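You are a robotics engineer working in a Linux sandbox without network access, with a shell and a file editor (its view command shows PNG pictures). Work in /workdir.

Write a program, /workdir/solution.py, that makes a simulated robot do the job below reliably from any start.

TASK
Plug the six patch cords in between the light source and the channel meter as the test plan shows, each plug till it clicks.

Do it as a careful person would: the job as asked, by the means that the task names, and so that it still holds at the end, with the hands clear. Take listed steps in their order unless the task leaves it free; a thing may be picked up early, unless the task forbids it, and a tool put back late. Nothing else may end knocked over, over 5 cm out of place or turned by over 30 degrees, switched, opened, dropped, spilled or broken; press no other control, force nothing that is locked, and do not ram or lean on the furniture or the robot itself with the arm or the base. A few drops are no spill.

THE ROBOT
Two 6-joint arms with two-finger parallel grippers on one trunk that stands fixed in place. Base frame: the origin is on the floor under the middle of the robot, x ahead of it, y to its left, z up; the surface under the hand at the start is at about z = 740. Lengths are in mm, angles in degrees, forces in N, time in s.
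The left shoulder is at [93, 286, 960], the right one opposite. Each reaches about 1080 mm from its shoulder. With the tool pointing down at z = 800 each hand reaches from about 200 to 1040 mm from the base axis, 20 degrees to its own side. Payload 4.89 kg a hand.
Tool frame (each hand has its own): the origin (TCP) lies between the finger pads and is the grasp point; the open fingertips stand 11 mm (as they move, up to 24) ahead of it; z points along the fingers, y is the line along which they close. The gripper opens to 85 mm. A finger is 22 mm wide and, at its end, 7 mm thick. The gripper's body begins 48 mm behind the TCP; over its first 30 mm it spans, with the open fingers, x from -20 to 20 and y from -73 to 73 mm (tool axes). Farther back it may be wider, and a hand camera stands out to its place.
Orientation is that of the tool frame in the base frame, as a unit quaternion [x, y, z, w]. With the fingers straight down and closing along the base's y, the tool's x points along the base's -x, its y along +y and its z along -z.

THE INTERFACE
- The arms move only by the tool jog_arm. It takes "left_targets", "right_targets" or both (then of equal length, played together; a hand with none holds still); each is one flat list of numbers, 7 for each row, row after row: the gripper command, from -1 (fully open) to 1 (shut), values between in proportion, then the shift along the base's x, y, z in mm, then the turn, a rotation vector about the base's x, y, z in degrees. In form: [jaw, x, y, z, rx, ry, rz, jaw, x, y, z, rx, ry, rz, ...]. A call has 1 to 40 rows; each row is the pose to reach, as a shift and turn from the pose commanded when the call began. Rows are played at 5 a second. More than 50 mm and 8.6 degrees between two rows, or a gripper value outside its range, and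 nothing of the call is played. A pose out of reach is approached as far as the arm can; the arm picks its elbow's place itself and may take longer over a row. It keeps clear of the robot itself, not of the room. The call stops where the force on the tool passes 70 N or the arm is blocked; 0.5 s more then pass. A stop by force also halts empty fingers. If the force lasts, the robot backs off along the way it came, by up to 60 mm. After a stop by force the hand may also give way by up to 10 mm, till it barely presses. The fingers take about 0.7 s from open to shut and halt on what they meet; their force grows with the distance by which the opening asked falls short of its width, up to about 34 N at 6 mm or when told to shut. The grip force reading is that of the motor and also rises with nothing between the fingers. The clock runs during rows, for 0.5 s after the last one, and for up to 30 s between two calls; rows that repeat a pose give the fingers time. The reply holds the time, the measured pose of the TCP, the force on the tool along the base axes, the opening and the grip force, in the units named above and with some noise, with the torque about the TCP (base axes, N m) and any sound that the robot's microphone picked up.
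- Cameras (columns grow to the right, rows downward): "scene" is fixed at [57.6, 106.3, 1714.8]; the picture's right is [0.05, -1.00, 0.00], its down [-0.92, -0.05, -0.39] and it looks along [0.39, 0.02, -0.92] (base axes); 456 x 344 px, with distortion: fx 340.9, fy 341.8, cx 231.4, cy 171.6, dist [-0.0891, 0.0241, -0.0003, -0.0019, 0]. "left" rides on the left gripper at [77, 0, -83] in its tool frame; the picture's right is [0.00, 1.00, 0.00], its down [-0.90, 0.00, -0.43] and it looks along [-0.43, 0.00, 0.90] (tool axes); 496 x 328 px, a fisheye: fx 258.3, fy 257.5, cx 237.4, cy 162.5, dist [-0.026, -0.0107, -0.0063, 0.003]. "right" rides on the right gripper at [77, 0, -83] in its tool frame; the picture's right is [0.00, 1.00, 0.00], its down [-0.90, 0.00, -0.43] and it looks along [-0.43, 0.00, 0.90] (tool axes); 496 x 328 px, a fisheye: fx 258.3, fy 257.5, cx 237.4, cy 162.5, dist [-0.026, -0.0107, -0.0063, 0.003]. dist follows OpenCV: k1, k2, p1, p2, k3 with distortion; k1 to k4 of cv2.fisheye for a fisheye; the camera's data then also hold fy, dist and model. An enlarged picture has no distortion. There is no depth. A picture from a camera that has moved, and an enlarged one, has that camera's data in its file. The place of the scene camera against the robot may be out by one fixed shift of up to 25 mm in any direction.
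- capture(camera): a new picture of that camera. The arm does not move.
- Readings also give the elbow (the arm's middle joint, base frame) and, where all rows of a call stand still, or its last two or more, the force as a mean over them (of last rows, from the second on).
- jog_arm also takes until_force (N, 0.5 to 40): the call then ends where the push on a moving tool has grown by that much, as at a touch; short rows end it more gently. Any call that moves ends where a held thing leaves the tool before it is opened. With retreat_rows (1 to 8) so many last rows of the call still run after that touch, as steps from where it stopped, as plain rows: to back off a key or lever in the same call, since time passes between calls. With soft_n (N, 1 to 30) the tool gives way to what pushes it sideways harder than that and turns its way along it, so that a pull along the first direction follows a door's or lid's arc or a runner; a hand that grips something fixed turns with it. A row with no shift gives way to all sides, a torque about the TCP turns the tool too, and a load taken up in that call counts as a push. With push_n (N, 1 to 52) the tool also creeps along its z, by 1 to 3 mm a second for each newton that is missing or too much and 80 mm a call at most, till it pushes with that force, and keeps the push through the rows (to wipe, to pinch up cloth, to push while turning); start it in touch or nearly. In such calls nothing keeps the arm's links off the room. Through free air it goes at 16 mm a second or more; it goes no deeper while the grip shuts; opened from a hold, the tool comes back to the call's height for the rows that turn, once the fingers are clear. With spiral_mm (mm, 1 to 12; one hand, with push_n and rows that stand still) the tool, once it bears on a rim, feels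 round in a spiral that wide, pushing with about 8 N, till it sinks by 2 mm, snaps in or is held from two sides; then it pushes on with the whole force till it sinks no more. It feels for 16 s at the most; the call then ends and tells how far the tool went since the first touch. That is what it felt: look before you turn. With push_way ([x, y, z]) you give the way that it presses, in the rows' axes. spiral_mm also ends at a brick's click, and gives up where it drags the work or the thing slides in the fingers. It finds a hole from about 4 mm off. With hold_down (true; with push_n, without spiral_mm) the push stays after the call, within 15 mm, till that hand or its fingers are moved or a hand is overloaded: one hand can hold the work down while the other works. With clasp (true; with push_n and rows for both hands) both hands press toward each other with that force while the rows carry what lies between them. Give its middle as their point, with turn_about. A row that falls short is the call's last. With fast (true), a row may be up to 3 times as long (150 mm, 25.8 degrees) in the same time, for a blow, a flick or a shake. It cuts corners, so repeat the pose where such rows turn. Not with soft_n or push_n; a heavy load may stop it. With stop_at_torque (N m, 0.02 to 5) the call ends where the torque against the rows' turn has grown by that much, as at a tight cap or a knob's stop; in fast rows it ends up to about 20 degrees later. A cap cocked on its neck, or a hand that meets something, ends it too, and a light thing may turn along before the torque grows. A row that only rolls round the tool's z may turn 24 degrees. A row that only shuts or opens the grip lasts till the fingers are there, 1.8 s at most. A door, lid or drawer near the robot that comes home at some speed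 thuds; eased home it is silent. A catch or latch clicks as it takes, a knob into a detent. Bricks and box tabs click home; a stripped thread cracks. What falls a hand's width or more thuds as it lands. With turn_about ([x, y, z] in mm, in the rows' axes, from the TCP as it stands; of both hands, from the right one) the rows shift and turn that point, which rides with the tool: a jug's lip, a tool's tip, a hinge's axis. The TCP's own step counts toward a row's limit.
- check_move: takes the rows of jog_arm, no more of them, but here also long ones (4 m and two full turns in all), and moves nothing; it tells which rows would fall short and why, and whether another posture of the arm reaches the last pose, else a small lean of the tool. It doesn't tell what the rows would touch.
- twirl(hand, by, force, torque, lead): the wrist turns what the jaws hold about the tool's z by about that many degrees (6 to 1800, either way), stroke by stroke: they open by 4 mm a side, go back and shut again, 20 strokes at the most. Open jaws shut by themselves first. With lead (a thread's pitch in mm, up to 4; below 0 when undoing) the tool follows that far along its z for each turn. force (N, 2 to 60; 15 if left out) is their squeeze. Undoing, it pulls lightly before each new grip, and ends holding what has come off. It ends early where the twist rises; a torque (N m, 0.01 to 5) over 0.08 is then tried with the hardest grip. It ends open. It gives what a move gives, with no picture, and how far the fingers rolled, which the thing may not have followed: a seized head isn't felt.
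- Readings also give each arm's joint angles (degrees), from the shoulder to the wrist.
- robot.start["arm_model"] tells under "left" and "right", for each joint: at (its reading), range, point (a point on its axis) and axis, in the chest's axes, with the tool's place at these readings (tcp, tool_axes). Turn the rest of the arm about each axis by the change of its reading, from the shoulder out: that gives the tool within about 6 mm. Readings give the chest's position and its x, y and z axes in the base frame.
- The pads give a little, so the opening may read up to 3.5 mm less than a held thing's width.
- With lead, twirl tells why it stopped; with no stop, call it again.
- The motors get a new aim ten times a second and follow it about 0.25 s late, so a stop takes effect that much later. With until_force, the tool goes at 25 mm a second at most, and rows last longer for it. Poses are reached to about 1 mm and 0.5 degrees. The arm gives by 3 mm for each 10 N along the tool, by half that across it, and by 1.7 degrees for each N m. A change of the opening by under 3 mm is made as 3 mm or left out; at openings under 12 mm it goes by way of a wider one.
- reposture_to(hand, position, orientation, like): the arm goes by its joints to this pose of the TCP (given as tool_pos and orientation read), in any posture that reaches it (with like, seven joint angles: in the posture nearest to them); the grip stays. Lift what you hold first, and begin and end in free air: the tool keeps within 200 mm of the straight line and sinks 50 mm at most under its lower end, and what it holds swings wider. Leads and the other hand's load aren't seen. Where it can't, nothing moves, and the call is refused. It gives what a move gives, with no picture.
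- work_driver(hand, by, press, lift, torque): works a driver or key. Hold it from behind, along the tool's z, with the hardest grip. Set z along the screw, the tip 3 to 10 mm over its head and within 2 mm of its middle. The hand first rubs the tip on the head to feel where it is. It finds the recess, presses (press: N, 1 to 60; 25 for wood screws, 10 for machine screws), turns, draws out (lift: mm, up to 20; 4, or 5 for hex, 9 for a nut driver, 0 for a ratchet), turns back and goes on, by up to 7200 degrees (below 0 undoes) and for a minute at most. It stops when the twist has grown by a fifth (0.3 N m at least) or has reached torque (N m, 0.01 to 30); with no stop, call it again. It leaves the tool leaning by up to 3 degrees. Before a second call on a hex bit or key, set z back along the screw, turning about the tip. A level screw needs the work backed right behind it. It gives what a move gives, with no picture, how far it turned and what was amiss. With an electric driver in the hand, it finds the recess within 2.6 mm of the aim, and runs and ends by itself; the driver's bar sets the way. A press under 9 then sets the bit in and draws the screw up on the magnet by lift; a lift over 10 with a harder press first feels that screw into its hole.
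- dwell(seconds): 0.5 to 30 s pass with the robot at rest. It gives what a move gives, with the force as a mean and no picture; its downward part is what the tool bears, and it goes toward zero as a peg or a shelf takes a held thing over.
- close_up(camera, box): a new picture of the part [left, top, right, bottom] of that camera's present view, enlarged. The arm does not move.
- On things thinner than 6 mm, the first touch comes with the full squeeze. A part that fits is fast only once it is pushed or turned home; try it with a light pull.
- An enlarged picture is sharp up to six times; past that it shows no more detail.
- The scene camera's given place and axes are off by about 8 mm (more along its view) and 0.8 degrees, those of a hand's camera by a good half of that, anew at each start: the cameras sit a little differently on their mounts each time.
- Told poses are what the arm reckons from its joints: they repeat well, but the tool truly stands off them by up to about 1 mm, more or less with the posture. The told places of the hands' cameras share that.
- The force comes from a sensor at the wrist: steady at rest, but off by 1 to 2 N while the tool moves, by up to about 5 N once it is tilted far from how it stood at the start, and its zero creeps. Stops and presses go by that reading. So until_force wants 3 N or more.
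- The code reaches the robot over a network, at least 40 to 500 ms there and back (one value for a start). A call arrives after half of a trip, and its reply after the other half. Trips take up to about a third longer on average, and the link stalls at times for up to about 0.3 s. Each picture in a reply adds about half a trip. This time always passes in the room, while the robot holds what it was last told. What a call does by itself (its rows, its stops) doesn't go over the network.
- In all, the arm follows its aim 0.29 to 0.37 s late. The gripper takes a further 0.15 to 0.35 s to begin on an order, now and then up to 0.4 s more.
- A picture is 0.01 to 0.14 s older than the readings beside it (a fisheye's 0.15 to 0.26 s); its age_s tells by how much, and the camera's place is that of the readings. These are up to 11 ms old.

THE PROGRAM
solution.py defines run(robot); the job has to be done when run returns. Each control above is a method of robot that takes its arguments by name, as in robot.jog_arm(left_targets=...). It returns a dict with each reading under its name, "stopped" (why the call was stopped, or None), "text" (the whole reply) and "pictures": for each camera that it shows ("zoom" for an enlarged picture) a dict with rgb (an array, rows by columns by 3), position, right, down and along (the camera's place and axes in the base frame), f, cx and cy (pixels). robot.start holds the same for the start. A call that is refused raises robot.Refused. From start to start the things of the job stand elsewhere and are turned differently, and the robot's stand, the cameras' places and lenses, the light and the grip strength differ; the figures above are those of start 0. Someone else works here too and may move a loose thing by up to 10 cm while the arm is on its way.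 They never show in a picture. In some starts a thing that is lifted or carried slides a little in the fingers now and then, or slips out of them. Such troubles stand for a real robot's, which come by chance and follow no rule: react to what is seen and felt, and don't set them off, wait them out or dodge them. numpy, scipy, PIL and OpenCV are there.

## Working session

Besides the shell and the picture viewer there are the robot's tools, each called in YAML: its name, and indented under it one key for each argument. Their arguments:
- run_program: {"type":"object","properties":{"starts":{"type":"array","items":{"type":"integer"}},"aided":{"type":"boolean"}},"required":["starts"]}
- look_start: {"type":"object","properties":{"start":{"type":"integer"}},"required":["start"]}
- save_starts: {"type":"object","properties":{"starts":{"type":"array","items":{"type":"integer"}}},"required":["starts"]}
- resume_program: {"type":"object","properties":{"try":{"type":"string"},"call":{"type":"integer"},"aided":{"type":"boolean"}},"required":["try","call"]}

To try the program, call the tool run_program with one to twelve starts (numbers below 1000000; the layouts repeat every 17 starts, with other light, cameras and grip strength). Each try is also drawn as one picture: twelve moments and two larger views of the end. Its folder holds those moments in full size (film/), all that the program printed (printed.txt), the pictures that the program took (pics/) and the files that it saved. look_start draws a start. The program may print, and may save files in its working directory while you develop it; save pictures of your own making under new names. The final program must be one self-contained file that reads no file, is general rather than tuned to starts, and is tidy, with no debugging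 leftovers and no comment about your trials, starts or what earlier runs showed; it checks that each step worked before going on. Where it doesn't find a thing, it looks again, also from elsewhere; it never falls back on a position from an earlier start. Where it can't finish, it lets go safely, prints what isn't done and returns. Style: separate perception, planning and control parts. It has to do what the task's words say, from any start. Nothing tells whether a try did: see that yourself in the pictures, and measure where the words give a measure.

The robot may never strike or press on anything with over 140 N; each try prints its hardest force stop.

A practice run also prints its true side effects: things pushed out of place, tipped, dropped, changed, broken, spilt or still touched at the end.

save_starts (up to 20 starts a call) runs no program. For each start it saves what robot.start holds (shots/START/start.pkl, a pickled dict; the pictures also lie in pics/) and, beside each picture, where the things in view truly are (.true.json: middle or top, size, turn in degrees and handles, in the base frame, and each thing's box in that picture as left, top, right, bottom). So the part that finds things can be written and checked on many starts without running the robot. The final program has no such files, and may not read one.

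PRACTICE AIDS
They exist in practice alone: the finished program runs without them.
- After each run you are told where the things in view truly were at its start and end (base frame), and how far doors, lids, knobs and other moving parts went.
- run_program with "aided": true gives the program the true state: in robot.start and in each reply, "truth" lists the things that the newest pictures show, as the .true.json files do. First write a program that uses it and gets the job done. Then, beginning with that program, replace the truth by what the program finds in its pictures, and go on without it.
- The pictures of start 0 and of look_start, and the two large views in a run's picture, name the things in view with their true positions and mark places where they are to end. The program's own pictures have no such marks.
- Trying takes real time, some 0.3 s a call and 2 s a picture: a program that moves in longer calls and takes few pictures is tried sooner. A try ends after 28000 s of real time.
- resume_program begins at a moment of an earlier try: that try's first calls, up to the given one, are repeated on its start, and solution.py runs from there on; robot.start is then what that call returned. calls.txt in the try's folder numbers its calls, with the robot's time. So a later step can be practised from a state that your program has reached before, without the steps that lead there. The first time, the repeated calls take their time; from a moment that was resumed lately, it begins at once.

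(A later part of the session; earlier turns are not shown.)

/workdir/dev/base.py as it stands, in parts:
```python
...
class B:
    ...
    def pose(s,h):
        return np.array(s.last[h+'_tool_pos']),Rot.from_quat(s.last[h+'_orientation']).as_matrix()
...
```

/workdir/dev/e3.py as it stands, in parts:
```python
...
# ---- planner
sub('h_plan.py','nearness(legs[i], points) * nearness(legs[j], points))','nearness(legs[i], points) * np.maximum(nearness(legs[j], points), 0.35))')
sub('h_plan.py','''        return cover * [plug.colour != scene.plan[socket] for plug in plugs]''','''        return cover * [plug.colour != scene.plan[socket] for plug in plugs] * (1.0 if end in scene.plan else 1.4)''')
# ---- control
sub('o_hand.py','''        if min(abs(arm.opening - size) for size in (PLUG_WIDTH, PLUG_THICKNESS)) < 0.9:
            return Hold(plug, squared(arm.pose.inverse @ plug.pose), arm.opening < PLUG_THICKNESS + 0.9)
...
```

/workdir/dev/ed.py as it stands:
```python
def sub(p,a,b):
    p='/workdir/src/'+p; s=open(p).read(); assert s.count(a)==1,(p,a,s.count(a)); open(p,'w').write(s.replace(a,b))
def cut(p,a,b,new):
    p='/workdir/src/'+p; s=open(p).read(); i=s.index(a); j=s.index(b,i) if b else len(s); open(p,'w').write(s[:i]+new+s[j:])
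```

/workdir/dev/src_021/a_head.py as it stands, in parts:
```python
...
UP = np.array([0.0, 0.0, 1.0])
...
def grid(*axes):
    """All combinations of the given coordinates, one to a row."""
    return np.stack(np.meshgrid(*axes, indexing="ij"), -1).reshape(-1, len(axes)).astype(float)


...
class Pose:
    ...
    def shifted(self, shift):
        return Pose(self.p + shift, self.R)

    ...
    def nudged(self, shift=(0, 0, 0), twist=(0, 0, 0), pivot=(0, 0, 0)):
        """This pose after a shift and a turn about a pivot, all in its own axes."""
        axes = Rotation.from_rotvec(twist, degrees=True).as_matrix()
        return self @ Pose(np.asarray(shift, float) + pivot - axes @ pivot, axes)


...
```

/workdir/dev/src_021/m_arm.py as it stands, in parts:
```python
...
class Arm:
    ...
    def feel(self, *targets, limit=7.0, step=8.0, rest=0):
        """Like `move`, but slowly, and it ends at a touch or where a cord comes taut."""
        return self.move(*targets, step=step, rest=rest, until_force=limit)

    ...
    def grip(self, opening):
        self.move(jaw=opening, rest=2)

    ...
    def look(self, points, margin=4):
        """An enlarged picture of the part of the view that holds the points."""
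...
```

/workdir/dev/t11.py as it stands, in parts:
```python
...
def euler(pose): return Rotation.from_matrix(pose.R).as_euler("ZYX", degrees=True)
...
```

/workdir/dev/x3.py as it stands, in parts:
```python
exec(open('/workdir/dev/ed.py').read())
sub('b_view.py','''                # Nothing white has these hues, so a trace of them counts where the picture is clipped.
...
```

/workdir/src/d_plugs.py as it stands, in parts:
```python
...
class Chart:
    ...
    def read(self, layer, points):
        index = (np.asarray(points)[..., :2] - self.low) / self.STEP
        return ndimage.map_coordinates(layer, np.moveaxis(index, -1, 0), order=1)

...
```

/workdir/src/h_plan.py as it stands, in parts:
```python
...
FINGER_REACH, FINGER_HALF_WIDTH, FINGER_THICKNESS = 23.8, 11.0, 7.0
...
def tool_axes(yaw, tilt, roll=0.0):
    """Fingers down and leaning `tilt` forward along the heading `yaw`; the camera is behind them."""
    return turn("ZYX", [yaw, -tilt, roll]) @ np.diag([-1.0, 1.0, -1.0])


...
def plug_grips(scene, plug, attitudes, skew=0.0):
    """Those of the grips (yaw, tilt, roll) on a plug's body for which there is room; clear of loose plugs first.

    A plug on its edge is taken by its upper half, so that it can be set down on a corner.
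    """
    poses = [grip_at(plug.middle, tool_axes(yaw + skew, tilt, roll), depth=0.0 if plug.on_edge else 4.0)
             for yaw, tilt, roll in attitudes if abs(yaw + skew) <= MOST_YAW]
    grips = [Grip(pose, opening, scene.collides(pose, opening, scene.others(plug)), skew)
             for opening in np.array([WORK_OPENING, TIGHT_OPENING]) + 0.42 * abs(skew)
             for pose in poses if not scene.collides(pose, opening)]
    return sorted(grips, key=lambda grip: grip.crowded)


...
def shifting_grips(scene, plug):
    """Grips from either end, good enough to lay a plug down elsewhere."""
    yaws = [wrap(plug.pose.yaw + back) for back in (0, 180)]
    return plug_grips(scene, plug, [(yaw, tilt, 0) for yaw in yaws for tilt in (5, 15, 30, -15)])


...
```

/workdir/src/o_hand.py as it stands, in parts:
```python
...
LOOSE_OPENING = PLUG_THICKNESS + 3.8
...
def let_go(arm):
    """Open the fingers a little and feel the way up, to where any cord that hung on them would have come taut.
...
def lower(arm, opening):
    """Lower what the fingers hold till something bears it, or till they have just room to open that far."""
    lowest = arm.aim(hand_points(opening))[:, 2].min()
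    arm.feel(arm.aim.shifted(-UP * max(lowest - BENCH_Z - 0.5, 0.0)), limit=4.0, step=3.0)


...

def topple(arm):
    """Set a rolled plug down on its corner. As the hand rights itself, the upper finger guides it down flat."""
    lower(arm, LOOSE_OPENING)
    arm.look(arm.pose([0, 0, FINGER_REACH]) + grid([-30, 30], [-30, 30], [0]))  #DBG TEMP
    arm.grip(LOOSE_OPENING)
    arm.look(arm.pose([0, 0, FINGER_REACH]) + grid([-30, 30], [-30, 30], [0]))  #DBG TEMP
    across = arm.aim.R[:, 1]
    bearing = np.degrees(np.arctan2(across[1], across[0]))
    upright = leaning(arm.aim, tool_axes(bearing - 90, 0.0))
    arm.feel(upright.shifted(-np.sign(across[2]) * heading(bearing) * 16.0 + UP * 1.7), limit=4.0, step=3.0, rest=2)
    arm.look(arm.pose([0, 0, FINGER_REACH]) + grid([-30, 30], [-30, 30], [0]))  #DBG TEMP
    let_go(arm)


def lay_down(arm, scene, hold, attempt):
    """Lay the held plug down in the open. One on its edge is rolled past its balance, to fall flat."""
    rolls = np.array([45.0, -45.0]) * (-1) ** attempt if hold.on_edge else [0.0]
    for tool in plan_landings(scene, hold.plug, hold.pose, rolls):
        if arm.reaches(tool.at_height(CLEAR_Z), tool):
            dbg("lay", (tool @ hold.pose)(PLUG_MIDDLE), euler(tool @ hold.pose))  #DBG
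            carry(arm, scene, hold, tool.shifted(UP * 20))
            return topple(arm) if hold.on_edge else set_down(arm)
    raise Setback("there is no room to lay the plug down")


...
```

View /workdir/v/a.png

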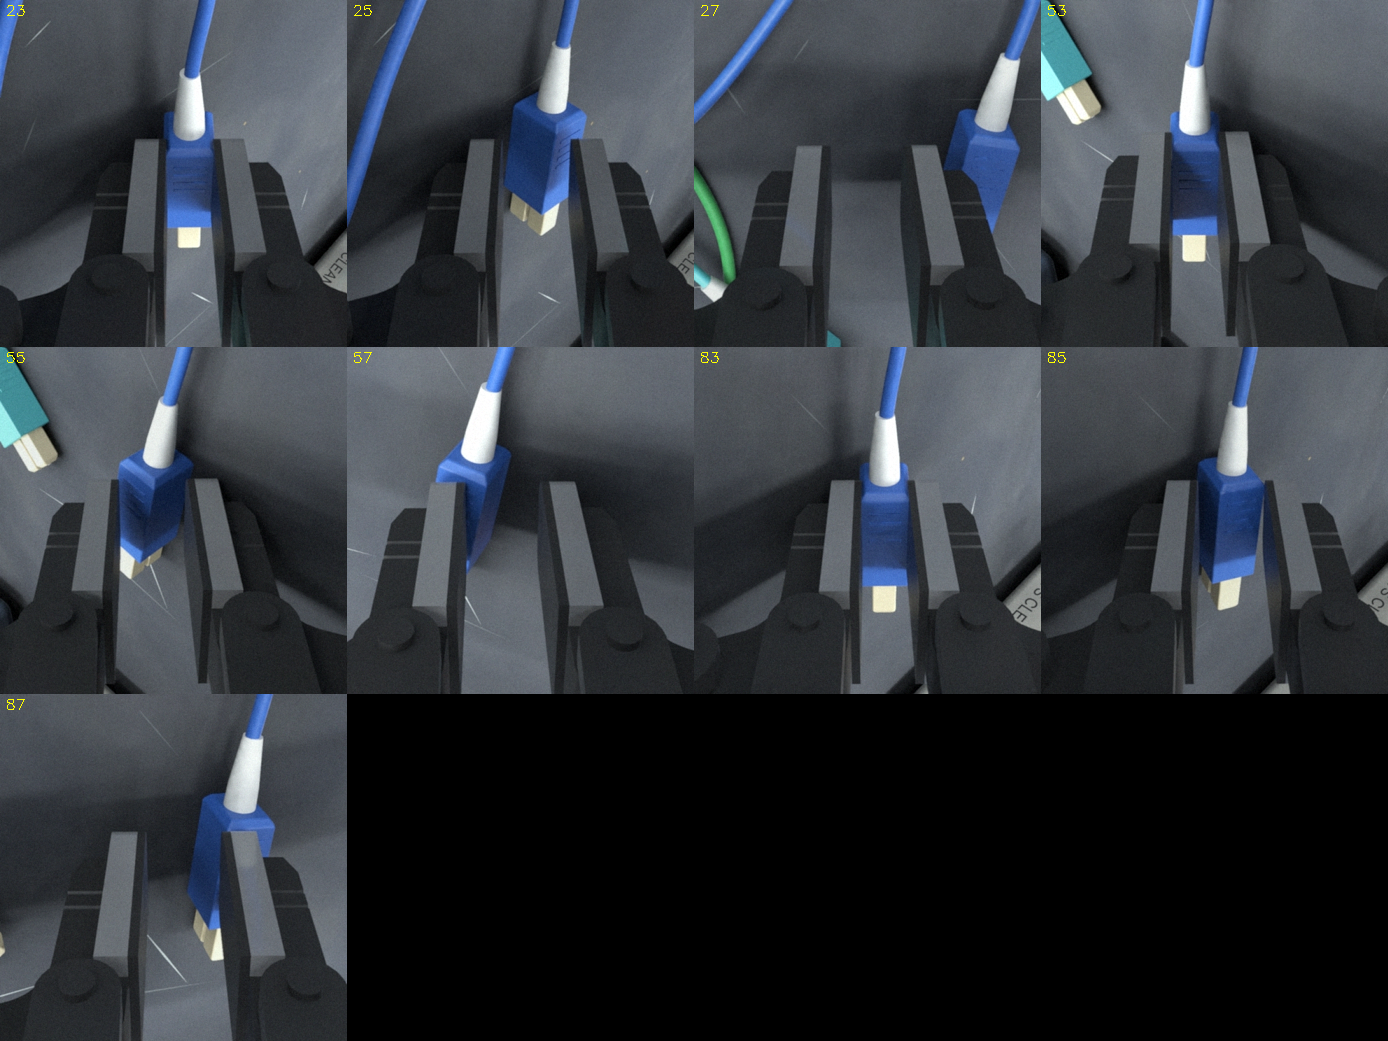

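```bash
cd /workdir && python3 - <<'EOF'
exec(open('/workdir/dev/ed.py').read())
cut('o_hand.py','def topple(arm):','def lay_down(','''def topple(arm):
    """Set a rolled plug down on its corner. The lower finger draws back along the bench, the upper presses it flat."""
    lower(arm, LOOSE_OPENING)
    arm.grip(LOOSE_OPENING)
    arm.look(arm.pose([0, 0, FINGER_REACH]) + grid([-30, 30], [-30, 30], [0]))  #DBG TEMP
    side = np.sign(arm.aim.R[2, 1])
    away = -side * arm.aim.R[:, 1] * [1, 1, 0] / np.hypot(*arm.aim.R[:2, 1])
    heel = np.array([0, -side * (LOOSE_OPENING / 2 + FINGER_THICKNESS), FINGER_REACH])
    arm.feel(arm.aim.nudged(twist=[side * 8, 0, 0], pivot=heel).shifted(away * 7), limit=4.0, step=2.0, rest=1)
    dbg("roll", euler(arm.aim), arm.force, arm.pose([0, side * LOOSE_OPENING / 2, FINGER_REACH]), arm.pose(heel))  #DBG TEMP
    arm.look(arm.pose([0, 0, FINGER_REACH]) + grid([-30, 30], [-30, 30], [0]))  #DBG TEMP
    arm.feel(arm.aim.nudged(twist=[side * 8, 0, 0], pivot=heel).shifted(away * 9), limit=4.0, step=2.0, rest=1)
    dbg("roll", euler(arm.aim), arm.force, arm.pose([0, side * LOOSE_OPENING / 2, FINGER_REACH]), arm.pose(heel))  #DBG TEMP
    arm.look(arm.pose([0, 0, FINGER_REACH]) + grid([-30, 30], [-30, 30], [0]))  #DBG TEMP
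    arm.feel(arm.aim.shifted(UP * 12))
    arm.look(arm.pose([0, 0, FINGER_REACH]) + grid([-30, 30], [-30, 30], [-12]))  #DBG TEMP
    let_go(arm)


''')
sub('h_plan.py','depth=0.0 if plug.on_edge','depth=1.5 if plug.on_edge')
sub('h_plan.py','for tilt in (5, 15, 30, -15)','for tilt in (0, 15, 30, -15)')
EOF
python3 - <<'EOF'
def dbg(*a): pass
exec(open('/workdir/dev/lib.py').read())
for roll in (45,-45):
    t=Pose(np.zeros(3),tool_axes(0,0,roll)); side=np.sign(t.R[2,1])
    heel=np.array([0,-side*14,23.8])
    for s in (1,-1):
        u=t.nudged(twist=[s*side*16,0,0],pivot=heel); print(roll,s,u.R[2,1],u([0,side*7,23.8])-u(heel))
EOF
```

```text
45 1 0.4848096202463372 [ 0.   18.37 10.18]
45 -1 0.874619707139396 [ 0.   10.18 18.37]
-45 1 -0.4848096202463372 [  0.   -18.37  10.18]
-45 -1 -0.874619707139396 [  0.   -10.18  18.37]
```

```bash
cd /workdir && wc -l src/*.py && cat src/o_hand.py
```

```text
  118 src/a_head.py
  205 src/b_view.py
   96 src/c_sockets.py
  236 src/d_plugs.py
   71 src/e_card.py
  400 src/h_plan.py
  145 src/m_arm.py
  150 src/n_look.py
  313 src/o_hand.py
  226 src/p_job.py
 1960 total
# ----------------------------------------------------------------------------------------------
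# Control: handling plugs
# ----------------------------------------------------------------------------------------------
PLUG_WIDTH, PLUG_THICKNESS = 2 * BODY_HALF[0], 2 * BODY_HALF[1]
LOOSE_OPENING = PLUG_THICKNESS + 3.8
CARRY_RISE, LANE, STAND_OFF = 55.0, 70.0, 12.0
TAUT_Z = SOCKET_Z + CORD_LENGTH / 2 + 30.0
# The stages of a push: the gap aimed at (the arm gives), the force allowed, and the gap due for going on.
PUSHES = [(6.0, 9.0, 9.7), (-6.0, 23.0, 6.0), (-9.5, 31.0, 0.0)]
IN_HAND = grid([-48, 30], [-8, 8], [-5, 8])
FINGERTIPS = grid([-FINGER_HALF_WIDTH, FINGER_HALF_WIDTH], [-14, 14], [0, FINGER_REACH])


@dataclass
class Hold:
    """A plug between the fingers: how it lay, and its pose in tool axes."""
    plug: Plug
    pose: Pose
    on_edge: bool
    tethered: bool = False

    def tool(self, plug_pose):
        """The tool pose that brings the plug to a pose."""
        return plug_pose @ self.pose.inverse

    def gap(self, tool, seat):
        """How far the plug stands out of a seat with the tool at that pose."""
        return -(seat.inverse @ tool @ self.pose).p[0]


def squared(pose):
    """A plug's pose in tool axes once the pads have centred and squared it."""
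    along = pose.R[:, 0] * [1, 0, 1] / np.hypot(pose.R[0, 0], pose.R[2, 0])
    across = np.array([0.0, -np.sign(along[0]), 0.0])
    return Pose(pose(PLUG_MIDDLE) * [1, 0, 1], np.column_stack([along, across, np.cross(along, across)])).nudged(-PLUG_MIDDLE)


def close_on(arm, plug, grip, route):
    """Come in along a route and shut the fingers on a plug; higher up, if they catch a cord beside it."""
    dbg("route", len(route), [(np.round((plug.pose.inverse @ pose.nudged([0, 0, FINGER_REACH])).p - PLUG_MIDDLE).tolist(), o) for pose, o in route[1:2]], "grip", euler(grip.pose), grip.opening)  #DBG
    for pose, opening in route:
        if opening != arm.jaw:
            arm.grip(opening)
        arm.feel(pose)
        require(np.linalg.norm(arm.pose.p - pose.p) < 8.0, "something is in the fingers' way")
    if arm.aim.p[2] > grip.pose.p[2] + 14:
        arm.feel(grip.pose.shifted(UP * 13), rest=1)
    arm.feel(grip.pose, limit=5.0, step=3.0, rest=2)
    for _ in range(2):
        miss = arm.pose.p - grip.pose.p
        dbg("down", miss, arm.force, bool(arm.stopped))  #DBG
        require(miss[2] < 6.5 and np.hypot(*miss[:2]) < 3.5, "the fingers do not get down beside the plug")
        arm.grip(0.0)
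        dbg("closed", arm.opening)  #DBG
        if min(abs(arm.opening - size) for size in (PLUG_WIDTH, PLUG_THICKNESS)) < 0.9:
            return Hold(plug, squared(arm.pose.inverse @ plug.pose), arm.opening < PLUG_THICKNESS + 0.9)
        require(arm.opening > PLUG_THICKNESS, "the fingers missed the plug")
        arm.grip(grip.opening)
        arm.move(arm.aim.shifted(UP * 3.3), rest=1)
    raise Setback("the plug is not gripped cleanly")


def work_free(arm, hold, crossed):
    """Draw a gripped plug back till its tips are out from under other cords. Returns a clear view of it, or None."""
    back = -heading((arm.pose @ hold.pose).yaw)
    arm.move(arm.aim.shifted(UP * 5), rest=1)
    for shift in (24.0, 14.0) if crossed else (0.0, 24.0):
        if shift:
            arm.feel(arm.aim.shifted(back * shift), limit=5.0, rest=1)
        view = arm.look((arm.pose @ hold.pose)(IN_HAND))
        dbg("free", shift, cord_over(view, hold.plug.colour, arm.pose @ hold.pose))  #DBG
        if not cord_over(view, hold.plug.colour, arm.pose @ hold.pose):
            return view
    return None


def shed_cords(arm):
    """Tip the held plug tail down and then nose down, so that cords which hang on it slide off."""
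    dbg("shed")  #DBG
    level = arm.aim
    for twist in (-35.0, 55.0):
        arm.feel(level.nudged(twist=[0, twist, 0], pivot=[0, 0, FINGER_REACH]), rest=3)
    arm.feel(level, rest=1)


def measure_hold(arm, hold, view):
    """Measure how a plug sits in the fingers. One that lay flat also tells by how much a picture alone errs."""
    guesses = [(arm.pose @ hold.pose).nudged([x, 0, 0]) for x in (0, -4, 4, -8, 8)]
    as_it_lay, _ = best_fit([view], hold.plug.colour, guesses, [3, 2, 0, 0, 0, 0.5], held=True)
    pictured, share = fit_held(view, hold.plug.colour, as_it_lay)
    require(share > 0.3, "the plug is not seen in the fingers")
    error = pictured.inverse @ as_it_lay
    dbg("gripped", (guesses[0].inverse @ as_it_lay).p, share, "err", error.p, euler(error))  #DBG
    if hold.plug.lies_flat and share > 0.6 and abs(error(PLUG_MIDDLE)[2]) < 1.2 and abs(error.pitch) < 3.0:
        arm.sight_error = error
    hold.pose = arm.pose.inverse @ pictured @ arm.sight_error


def check_hold(arm, hold, view):
    """Follow a plug that has slid in the fingers. Returns whether it had."""
    before = arm.pose @ hold.pose @ arm.sight_error.inverse
    now, share = fit_held(view, hold.plug.colour, before)
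    marks = grid([BOOT_END, 0, TIP_LENGTH], [0], [0])
    slide = np.abs(view.project(now(marks)) - view.project(before(marks)))[:, 1] * view.mm_per_pixel(now(marks))
    dbg("inhand", (before.inverse @ now).p, euler(before.inverse @ now), share, "slide", slide)  #DBG
    require(share > 0.3, "the plug is not seen in the fingers")
    if slide.max() > 0.45:
        hold.pose = arm.pose.inverse @ now @ arm.sight_error
    return slide.max() > 0.45


def carry(arm, scene, hold, target):
    """Carry a plug over the cords to a tool pose, by a lane before the panels where cords on its tail have slack."""
    z = max(target.p[2], SOCKET_Z + 60.0)
    risen = arm.aim.at_height(max(arm.aim.p[2] + 12.0, SOCKET_Z + 40.0))
    lane = risen.shifted([scene.room(risen.p) - LANE, 0, 0]).at_height(z)
    onward = [target.shifted([min(scene.room(target.p) - LANE, 0.0), 0, 0]).at_height(z), target.at_height(z), target]
    done = arm.feel(risen, lane, *onward, step=12.0, rest=1)
    if not done and arm.opening > PLUG_THICKNESS - 1.0:
        dbg("held back", arm.pose.p, arm.force, arm.sounds)  #DBG
        arm.feel(lane, step=12.0)
        shed_cords(arm)
        done = arm.feel(*onward, limit=8.0, step=12.0, rest=1)
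    dbg("carried", arm.opening, arm.force, arm.sounds, arm.stopped)  #DBG
    require(arm.opening > PLUG_THICKNESS - 1.0, "the plug has slipped out")
    hold.tethered = not done
    require(done, "the cord holds the plug back")


def before_socket(scene, hold, socket, gap, rise=0.0):
    """The tool pose that has the plug's tips `gap` in front of its socket."""
    return hold.tool(scene.seat(socket).nudged([-TIP_LENGTH - gap, 0, rise]))


def bring_to(arm, scene, hold, socket):
    """Carry a plug to just before its socket, wherever the instrument now stands. Returns a view of both."""
    for _ in range(3):
        carry(arm, scene, hold, before_socket(scene, hold, socket, STAND_OFF + 2, CARRY_RISE))
        if locate_panel(arm, scene, socket[0], [(arm.pose @ hold.pose)(PLUG_HULL), arm.pose(FINGERTIPS)]) < 7.0:
            return stand_before(arm, scene, hold, socket)
    raise Setback("the instrument does not stay in its place")


def stand_before(arm, scene, hold, socket):
    require(arm.feel(before_socket(scene, hold, socket, STAND_OFF), rest=2), "something lies in front of the socket")
    require(abs(arm.opening - PLUG_WIDTH) < 1.0, "the plug has slipped out")
    return arm.look((arm.pose @ hold.pose)(IN_HAND))


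def line_up(arm, scene, hold, socket, view):
    """Set the plug in line with its socket, by a picture that shows both."""
    for _ in range(3):
        slid = check_hold(arm, hold, view)
        home = before_socket(scene, hold, socket, -TIP_LENGTH)
        fingertips = (scene.seat(socket).inverse @ home)([-FINGER_HALF_WIDTH, 0, FINGER_REACH])
        require(abs(home.pitch + 17) < 17 and fingertips[0] < -0.5, "the plug has slid too far in the fingers")
        if not slid:
            break
        view = stand_before(arm, scene, hold, socket)
    panel = scene.panels[socket[0]]
    hiding = [(arm.pose @ hold.pose)(PLUG_HULL), *scene.seated()]
    seen, share = refine_panel([view], panel, [0, 2, 2, 0, 0, 0], hiding, (1.2, 0.6), [socket[1]])
    dbg("socket", (panel.inverse @ seen).p, share)  #DBG
    require(share > 0.25, "the socket is not seen in front of the plug")
    scene.panels[socket[0]] = seen.at_height(SOCKET_Z)
    ready = before_socket(scene, hold, socket, 2.0, rise=0.2)
    require(arm.feel(ready, step=4.0, rest=2), "something lies in front of the socket")
    arm.settle(ready)


def push_in(arm, hold, seat):
    """Push a lined-up plug in till it clicks: gently into the mouth, then home in one steady movement."""
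    way, idle = seat.R[:, 0], arm.force
    arm.heard("snap")
    dbg("start", (seat.inverse @ arm.pose @ hold.pose).p, euler(seat.inverse @ arm.pose @ hold.pose))  #DBG
    for aim_gap, limit, due_gap in PUSHES:
        spare = max(limit + (arm.force - idle) @ way, 3.0)
        arm.feel(arm.aim.shifted(way * max(hold.gap(arm.aim, seat) - aim_gap, 0.0)), limit=spare, step=1.2, rest=2)
        dbg("  push", (seat.inverse @ arm.pose @ hold.pose).p, (arm.force - idle) @ seat.R, arm.sounds, bool(arm.stopped))  #DBG
        clicked = arm.heard("snap")
        if clicked or hold.gap(arm.pose, seat) > due_gap:
            break
    arm.move(arm.aim.shifted(way * min((arm.pose.p - arm.aim.p) @ way, 0.0)), rest=1)
    return clicked


def feel_for_socket(arm, hold, seat):
    """Find the opening by touch, and put the miss down to how the plug sits in the fingers."""
    arm.move(rest=6, push_n=8, spiral_mm=3, push_way=[float(v) for v in seat.R[:, 0]])
    tip = (seat.inverse @ arm.pose @ hold.pose)([TIP_LENGTH, 0, 0])
    dbg("spiral", tip, arm.stopped)  #DBG
    if tip[0] > 3.0:
        hold.pose = hold.pose.nudged(-np.clip(tip * [0, 1, 1], -2.5, 2.5))


def draw_back(arm, hold, seat):
    """Draw a plug that has not clicked straight out of its socket."""
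    arm.move(arm.aim.shifted(-seat.R[:, 0] * max(TIP_LENGTH + STAND_OFF - hold.gap(arm.pose, seat), 0.0)), step=1.2, rest=1)


def insert(arm, scene, hold, socket):
    """Bring a held plug to its socket and plug it in; where it sticks, draw it back and line it up anew."""
    for attempt in range(4):
        view = bring_to(arm, scene, hold, socket)
        if cord_over(view, hold.plug.colour, arm.pose @ hold.pose):
            origin = hold.plug.middle - [max(110.0 - scene.room(hold.plug.middle), 30.0), 0, 0]
            carry(arm, scene, hold, Pose(origin, arm.aim.R).at_height(arm.aim.p[2] + CARRY_RISE))
            shed_cords(arm)
            view = bring_to(arm, scene, hold, socket)
        line_up(arm, scene, hold, socket, view)
        seat = scene.seat(socket)
        if push_in(arm, hold, seat):
            return
        if attempt and hold.gap(arm.pose, seat) > TIP_LENGTH - 2.0:
            feel_for_socket(arm, hold, seat)
        draw_back(arm, hold, seat)
    raise Setback("the plug did not click")


def let_go(arm):
    """Open the fingers a little and feel the way up, to where any cord that hung on them would have come taut.

    They lean back on the way, so that it slides off. Where it holds, they yield to its pull and lean round in turn.
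    """
    arm.grip(WORK_OPENING)
    idle, yaw = arm.force, arm.aim.yaw + 180
    arm.feel(arm.aim.shifted(UP * 25 - arm.aim.R[:, 2] * [20, 20, 0]), limit=10.0)
    for aside in (0, 0, 90, -90, 180, 0, 90, -90):
        clear = arm.aim.at_height(max(arm.aim.p[2] + 30.0, CLEAR_Z))
        top = leaning(clear, tool_axes(yaw, -10.0)).at_height(max(clear.p[2], TAUT_Z))
        arm.feel(clear, top, limit=5.5, step=15.0, rest=1)
        dbg("risen", arm.pose.p, arm.force - idle, bool(arm.stopped))  #DBG
        if arm.stopped:
            pull = arm.force - idle
            bearing = np.degrees(np.arctan2(pull[1], pull[0]))
            slack = arm.aim.shifted(heading(bearing) * 30).at_height(max(arm.aim.p[2] - 30, min(arm.aim.p[2], CLEAR_Z)))
            dbg("hooked", bearing)  #DBG
            arm.feel(slack, leaning(slack, tool_axes(bearing + aside, 35.0) @ turn("z", bearing + aside - yaw)))
        elif arm.is_low:
            # The arm is folded too tightly to rise with its tool leaning.
            arm.feel(leaning(arm.aim, tool_axes(yaw, 0.0)))
        else:
            return
    raise Stuck("a cord is caught on the hand")


def lower(arm, opening):
    """Lower what the fingers hold till something bears it, or till they have just room to open that far."""
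    lowest = arm.aim(hand_points(opening))[:, 2].min()
    arm.feel(arm.aim.shifted(-UP * max(lowest - BENCH_Z - 0.5, 0.0)), limit=4.0, step=3.0)


def set_down(arm):
    lower(arm, WORK_OPENING)
    let_go(arm)


def topple(arm):
    """Set a rolled plug down on its corner. The lower finger draws back along the bench, the upper presses it flat."""
    lower(arm, LOOSE_OPENING)
    arm.grip(LOOSE_OPENING)
    arm.look(arm.pose([0, 0, FINGER_REACH]) + grid([-30, 30], [-30, 30], [0]))  #DBG TEMP
    side = np.sign(arm.aim.R[2, 1])
    away = -side * arm.aim.R[:, 1] * [1, 1, 0] / np.hypot(*arm.aim.R[:2, 1])
    heel = np.array([0, -side * (LOOSE_OPENING / 2 + FINGER_THICKNESS), FINGER_REACH])
    arm.feel(arm.aim.nudged(twist=[side * 8, 0, 0], pivot=heel).shifted(away * 7), limit=4.0, step=2.0, rest=1)
    dbg("roll", euler(arm.aim), arm.force, arm.pose([0, side * LOOSE_OPENING / 2, FINGER_REACH]), arm.pose(heel))  #DBG TEMP
    arm.look(arm.pose([0, 0, FINGER_REACH]) + grid([-30, 30], [-30, 30], [0]))  #DBG TEMP
    arm.feel(arm.aim.nudged(twist=[side * 8, 0, 0], pivot=heel).shifted(away * 9), limit=4.0, step=2.0, rest=1)
    dbg("roll", euler(arm.aim), arm.force, arm.pose([0, side * LOOSE_OPENING / 2, FINGER_REACH]), arm.pose(heel))  #DBG TEMP
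    arm.look(arm.pose([0, 0, FINGER_REACH]) + grid([-30, 30], [-30, 30], [0]))  #DBG TEMP
    arm.feel(arm.aim.shifted(UP * 12))
    arm.look(arm.pose([0, 0, FINGER_REACH]) + grid([-30, 30], [-30, 30], [-12]))  #DBG TEMP
    let_go(arm)


def lay_down(arm, scene, hold, attempt):
    """Lay the held plug down in the open. One on its edge is rolled past its balance, to fall flat."""
    rolls = np.array([45.0, -45.0]) * (-1) ** attempt if hold.on_edge else [0.0]
    for tool in plan_landings(scene, hold.plug, hold.pose, rolls):
        if arm.reaches(tool.at_height(CLEAR_Z), tool):
            dbg("lay", (tool @ hold.pose)(PLUG_MIDDLE), euler(tool @ hold.pose))  #DBG
            carry(arm, scene, hold, tool.shifted(UP * 20))
            return topple(arm) if hold.on_edge else set_down(arm)
    raise Setback("there is no room to lay the plug down")


def put_away(arm, scene, hold, attempt):
    """After a setback, lay a held plug down in the open, or about where it lay if its cord does not let it go far."""
    plug = arm.pose @ hold.pose
    if plug.p[2] > BENCH_Z + 25:
        arm.feel(arm.aim.shifted([min(scene.room(plug.p) - 60.0, 0.0), 0, 0]), limit=20.0, step=3.0)
        with suppress(Setback):
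            if not hold.tethered:
                return lay_down(arm, scene, hold, attempt)
        origin = hold.tool(hold.plug.pose).at_height(arm.aim.p[2])
        arm.feel(origin.shifted([min(scene.room(origin.p) - 100.0, 0.0), 0, 0]))
    set_down(arm)


def drag(arm, grip, shift):
    """Pinch a cord where it lies and draw it along, with its plug in tow."""
    arm.travel(grip.hover, grip.opening)
    require(arm.feel(grip.pose.shifted(UP * 10)), "something is in the fingers' way")
    arm.feel(grip.pose, limit=4.0, step=1.5)
    arm.move(arm.aim.at_height(arm.pose.p[2] + 0.6), jaw=0.0, rest=3)
    dbg("pinched", arm.opening, arm.pose.p - grip.pose.p, arm.force)  #DBG
    lifted = arm.aim.shifted(UP * 12)
    arm.feel(lifted, lifted.shifted(shift), limit=5.0)
    arm.feel(arm.aim.at_height(grip.pose.p[2] + 5), limit=4.0)
    let_go(arm)
```

```bash
cd /workdir && cat src/p_job.py && cat dev/resume.py dev/build.sh
```

```text
# ----------------------------------------------------------------------------------------------
# Control: the job
# ----------------------------------------------------------------------------------------------
PARKED = {"left": Pose(np.array([420.0, 540.0, 1090.0]), tool_axes(0, 0)),
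          "right": Pose(np.array([420.0, -540.0, 1090.0]), tool_axes(0, 0))}
MOST_ROUNDS, MOST_TRIES, MOST_SURVEYS = 36, 9, 4
SEATED_GAP = 2.5


class Job:
    def __init__(self, robot):
        self.robot = robot
        self.arms = {side: Arm(robot, side) for side in PARKED}
        self.arm = self.arms["right"]
        self.scene = Scene()
        self.hold = None
        self.tries = Counter()
        self.troubles = {}
        self.oriented = self.finished = False

    def use(self, arm):
        """Only one arm is over the bench at a time."""
        if arm is not self.arm:
            self.park()
            self.arm = arm
        return arm

    def park(self):
        arm = self.arm
        arm.travel(PARKED[arm.side], FULL_OPENING)
        require(np.linalg.norm(arm.pose.p - PARKED[arm.side].p) < 80.0, "the arm does not get out of the way")

    def arms_for(self, *points):
        """Both arms, the one first that suits these places; the arm at work keeps on where both do."""
        aside = np.mean([point[1] for point in points]) + (60 if self.arm.side == "left" else -60)
        return [self.arms[side] for side in (("left", "right") if aside > 0 else ("right", "left"))]

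    def attempt(self, subject, step, *arguments):
        """Do a step; after a setback, note it and get the hand clear. Returns whether the step worked."""
        try:
            step(*arguments)
            return True
        except (Setback, self.robot.Refused) as trouble:
            dbg("SETBACK", trouble)  #DBG
            self.troubles[subject] = str(trouble)
            self.recover()
            return False

    def recover(self):
        """Put down what the hand holds and get it clear."""
        arm, hold, self.hold = self.arm, self.hold, None
        if hold is not None and arm.opening > PLUG_THICKNESS - 1.0:
            put_away(arm, self.scene, hold, self.tries[hold.plug.colour])
        elif arm.is_low or hold is not None:
            let_go(arm)

    def survey(self):
        """Find the instruments. The first time, calibrate both cameras on them and read the test plan."""
        scene, labels = self.scene, [None, None]
        scene.panels = find_panels(self.use(self.arms["left"]))
        if scene.plan:
            return self.check_panels()
        for index, arm in enumerate(self.arms.values()):
            scene.panels[index], labels[index] = study_panel(self.use(arm), scene.panels[index])
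        scene.plan = read_card(self.arm, scene.middle, labels)

    def check_panels(self):
        for index, panel in enumerate(self.scene.panels):
            look_at_panel(self.use(self.arms_for(panel.p)[0]), self.scene, index)

    def hindrance(self, plug, socket):
        """What speaks against doing this plug now.

        One that is hemmed in is freed first, while there is room. A second end that has given trouble is kept at,
        before more cords come to lie on it.
        """
        grips = insertion_grips(self.scene, plug)
        hemmed_in = abs(plug.pose.yaw) < MOST_YAW and not (grips and grips[0].skew == 0)
        crowded = bool(grips) and grips[0].crowded
        other_arm = self.arms_for(plug.middle, self.scene.seat(socket).p)[0] is not self.arm
        tries = self.tries[plug.colour]
        urgency = 8.0 * (hemmed_in and tries < 3) + 5.0 * (0 < tries < 5 and self.scene.anchor(plug.colour) is not None)
        return (1.2 * crowded + 6 * max(0.8 - plug.score, 0) + 0.1 * other_arm
                - urgency + 0.7 * max(tries - 2, 0) + 100 * (tries >= MOST_TRIES))

    def open_colours(self):
        return [colour for colour in HUES if self.scene.waiting(colour) and self.tries[colour] < MOST_TRIES]

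    def advance(self):
        """Plug in one plug, or bring one to where it can be taken."""
        look_over_bench(self.arm, self.scene)
        plug, socket = choose_task(self.scene, self.hindrance)
        if plug is not None and plug.colour in self.open_colours():
            colour = plug.colour
        else:
            plug, colour = None, min(self.open_colours(), key=self.tries.__getitem__)
        self.tries[colour] += 1
        dbg("=====", colour, socket, "try", self.tries[colour])  #DBG
        if plug is None:
            self.attempt(colour, self.search, colour)
        elif not self.attempt(colour, self.connect, plug, socket):
            self.check_panels()

    def search(self, colour):
        """A plug that is not seen on the bench may stick in a socket; else its cord leads to it."""
        if self.tries[colour] % 2 == 0 or not self.inspect():
            self.draw_out(colour, None)

    def find_grip(self, arms, plug, socket):
        """The best grip that one of the arms reaches, that arm, and whether it serves to plug the plug in."""
        scene = self.scene
        for arm, grip in itertools.product(arms, insertion_grips(scene, plug)):
            home = scene.seat(socket) @ squared(grip.pose.inverse @ plug.pose).inverse
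            if self.use(arm).reaches(grip.pose.at_height(CLEAR_Z), grip.pose, grip.hover, home.shifted(UP * CARRY_RISE), home):
                return grip, arm, True
        for arm, grip in itertools.product(arms, shifting_grips(scene, plug)):
            if self.use(arm).reaches(grip.pose.at_height(CLEAR_Z), grip.pose):
                return grip, arm, False
        return None, None, False

    def connect(self, plug, socket):
        scene, attempt = self.scene, self.tries[plug.colour] - 1
        grip, arm, _ = self.find_grip(self.arms_for(plug.middle, scene.seat(socket).p), plug, socket)
        if grip is None or attempt % 3 == 2 and plug.cluttered:
            return self.draw_out(plug.colour, plug)
        view, seen = look_from_above(arm, scene, plug)
        seen = look_from_behind(arm, scene, view, seen, grip.pose.shifted(seen.middle - plug.middle + UP * HOVER_HEIGHT))
        scene.loose = scene.others(plug)
        grip, _, serves = self.find_grip([arm], seen, socket)
        if grip is None:
            return self.draw_out(seen.colour, seen)
        clutter = clutter_layer(view, seen, view.clear_of(scene.cases(), 2), 1.5)
        way, route = plan_approach(scene, view, clutter, seen, grip)
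        scene.ways_tried[seen.colour, way] += 1
        hold = self.hold = close_on(arm, seen, grip, route)
        scene.ways_tried[seen.colour, way] -= 1
        view = work_free(arm, hold, is_crossed(view, clutter, seen))
        if serves and not hold.on_edge:
            if view is not None:
                measure_hold(arm, hold, view)
            insert(arm, scene, hold, socket)
            self.leave_in(socket)
        else:
            lay_down(arm, scene, hold, attempt)
            self.hold = None

    def leave_in(self, socket):
        self.hold = None
        self.scene.plugged.add(socket)
        self.tries[self.scene.plan[socket]] = 0
        self.scene.pinched.clear()
        let_go(self.arm)

    def draw_out(self, colour, plug):
        """Draw a plug that is hemmed in, covered or out of sight into the open by its cord."""
        drags = plan_drags(self.scene, colour, plug) or plan_drags(self.scene, colour, None)
        for grip, shift in drags[:12]:
            for arm in self.arms_for(grip.pose.p):
                if self.use(arm).reaches(grip.pose.at_height(CLEAR_Z), grip.pose, grip.pose.shifted(shift + UP * 12)):
                    dbg("drag", arm.side, grip.pose.p, euler(grip.pose), shift)  #DBG
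                    self.scene.mistaken.clear()
                    self.scene.pinched.append(grip.pose.p)
                    return drag(arm, grip, shift)
        self.scene.mistaken += [plug] if plug else []
        raise Setback("the plug can be taken neither by its body nor by its cord")

    def press_home(self, socket, gap):
        """Grip a plug that sticks in its socket without being fast, and push it in till it clicks."""
        arm, scene, seat = self.arm, self.scene, self.scene.seat(socket)
        plug = Plug(scene.plan[socket], seat.nudged([-gap, 0, 0]), 1.0)
        grip = Grip(grip_at(plug.middle, tool_axes(seat.yaw, TILTS[0]), depth=2.0), WORK_OPENING)
        arm.travel(grip.hover, grip.opening)
        hold = self.hold = close_on(arm, plug, grip, [])
        if not push_in(arm, hold, seat):
            draw_back(arm, hold, seat)
            insert(arm, scene, hold, socket)
        self.leave_in(socket)

    def inspect(self):
        """Look at every socket and press home what is not fast. Returns whether anything was amiss."""
        scene, amiss = self.scene, False
        for index, panel in enumerate(scene.panels):
            arm = self.use(self.arms_for(panel.p)[0])
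            gaps = look_at_seats(arm, scene, index, SEATED_GAP)
            dbg("inspect", index, {s[1]: g and round(float(g), 1) for s, g in gaps.items()})  #DBG
            for socket, gap in gaps.items():
                sits = gap is not None and gap < SEATED_GAP
                if (not sits) if socket in scene.plugged else gap is not None:
                    amiss = True
                    scene.plugged.discard(socket)
                    if gap is not None:
                        self.attempt(scene.plan[socket], self.press_home, socket, gap)
        return amiss

    def finish(self):
        self.finished = not self.inspect()

    def work(self):
        """Go on step by step. After a setback that is not one plug's, the bench is surveyed anew."""
        for _ in range(MOST_ROUNDS):
            step = self.survey if not self.oriented else self.advance if self.open_colours() else self.finish
            self.oriented = self.attempt("bench", step)
            self.tries["bench"] += not self.oriented
            if self.finished or self.tries["bench"] >= MOST_SURVEYS:
                break
        self.attempt("bench", self.park)

    def report(self):
        scene = self.scene
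        if not scene.plan:
            print(f"Not done: no cord is plugged in, since {self.troubles['bench']}.")
        for socket in sorted(set(scene.plan) - scene.plugged):
            colour = scene.plan[socket]
            print(f"Not done: the {colour} cord is not in socket {socket[1] + 1} from the left on the "
                  f"{('left', 'right')[socket[0]]} instrument; {self.troubles.get(colour, 'it was not got to')}.")
        if scene.plan and len(scene.plugged) == len(scene.plan):
            print("All six cords are plugged in as the test plan shows.")


def run(robot):
    job = Job(robot)
    try:
        job.work()
    except Stuck as trouble:
        print(f"Stopped with the fingers open, since {trouble}.")
    job.report()
"""resume.py RUN CALL snippet : replay RUN's own program offline up to CALL, embed its state, build solution.py"""
import sys,pickle,base64,zlib,glob,os,cv2,numpy as np,types,subprocess
run,N,snippet=sys.argv[1],int(sys.argv[2]),sys.argv[3]
d=f'/workdir/runs/{run}'; start,calls=pickle.load(open(d+'/rec.pkl','rb'))
files=sorted(glob.glob(d+'/pics/*zoom.png'),key=lambda f:int(os.path.basename(f).split('_')[0]))
files=files[max(len(files)-sum(c[0]=="close_up" for c in calls),0):]
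mod=types.ModuleType('old'); sys.modules['old']=mod; exec(compile(open(d+'/solution.py').read(),'old','exec'),mod.__dict__)
class Done(BaseException): pass
state={}
def plain(o):
    if type(o).__module__=='old':
        n=type(o).__name__
        if n=='Chart': return ('@Chart',dict(low=o.low,shape=o.cells.shape,layers={k:np.rint(v*255).astype(np.uint8) for k,v in o.layers.items()}))
        return ('@'+n,{k:plain(v) for k,v in o.__dict__.items() if k not in('robot','lens')})
    if type(o) in(list,tuple,set): return type(o)(plain(v) for v in o)
    if type(o) is dict: return {k:plain(v) for k,v in o.items()}
    return o
class R:
    Refused=type('Refused',(Exception,),{}); n=0; z=0
    def __getattr__(s,name):
        def call(**kw):
            if s.n==N:
                f=sys._getframe()
                while f:
                    me=f.f_locals.get('self')
                    if type(me).__name__=='Job':
                        state.update(scene=plain(me.scene),hold=plain(me.hold),tries=me.tries,side=me.arm.side,arms={k:plain(a) for k,a in me.arms.items()})
                        if 'socket' in f.f_locals: state['socket']=f.f_locals['socket']
                    f=f.f_back
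                print('next would be',name); raise Done
            n,k,r,dt=calls[s.n]; s.n+=1; assert n==name,(s.n,n,name)
            if name=='close_up':
                if k['box']!=kw['box']: print('box differs',s.n)
                r=dict(r); r['pictures']={'zoom':dict(r['pictures']['zoom'],rgb=cv2.imread(files[s.z])[...,::-1].copy())}; s.z+=1
            return r
        return call
R.start=start
cache=f'/workdir/dev/state_{run}_{N}.pkl'
if os.path.exists(cache): state=pickle.load(open(cache,'rb'))
else:
    try: mod._run(R())
    except Done: pass
    state['start']=dict(start,pictures={k:dict(v,rgb=v['rgb'].shape) for k,v in start['pictures'].items()}); pickle.dump(state,open(cache,'wb'))
blob=base64.b64encode(zlib.compress(pickle.dumps(state))).decode()
open('/workdir/dev/_resume.py','w').write('''
import pickle,base64,zlib,types
def _build(o):
    if type(o) is tuple and len(o)==2 and isinstance(o[0],str) and o[0][0]=='@':
        x=object.__new__(globals()[o[0][1:]])
        if o[0]=='@Chart':
            x.low=o[1]['low']; s=o[1]['shape']; x.cells=grid(x.low[0]+1.5*np.arange(s[0]),x.low[1]+1.5*np.arange(s[1]),[BENCH_Z+2]).reshape(s); x.layers={k:(v/255).astype(np.float32) for k,v in o[1]['layers'].items()}
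        else: x.__dict__.update({k:_build(v) for k,v in o[1].items()})
        return x
    if type(o) in(list,tuple,set): return type(o)(_build(v) for v in o)
    if type(o) is dict: return {k:_build(v) for k,v in o.items()}
    return o
def run(robot):
    S=pickle.loads(zlib.decompress(base64.b64decode("'''+blob+'''")))
    for p in S['start']['pictures'].values(): p['rgb']=np.zeros(p['rgb'],np.uint8)
    now=robot.start; robot.start=S['start']; job=Job(robot); robot.start=now
    for k,a in job.arms.items():
        a.__dict__.update({k:_build(v) for k,v in S['arms'][k][1].items()})
    scene=job.scene=_build(S['scene']); hold=job.hold=_build(S['hold']); job.tries=S['tries']; arm=job.arm=job.arms[S['side']]; socket=S.get('socket'); job.oriented=True
    '''+snippet.replace('\n','\n    ')+'\n')
subprocess.run(['/workdir/dev/build.sh','dev/_resume.py'])
#!/bin/bash
cd /workdir
if [ "$1" = final ]; then cat src/*.py | grep -v '#DBG' > solution.py; else cat src/*.py $1 dev/tail.py > solution.py; fi
python3 -c "compile(open('/workdir/solution.py').read(),'s','exec')" && wc -l solution.py
```

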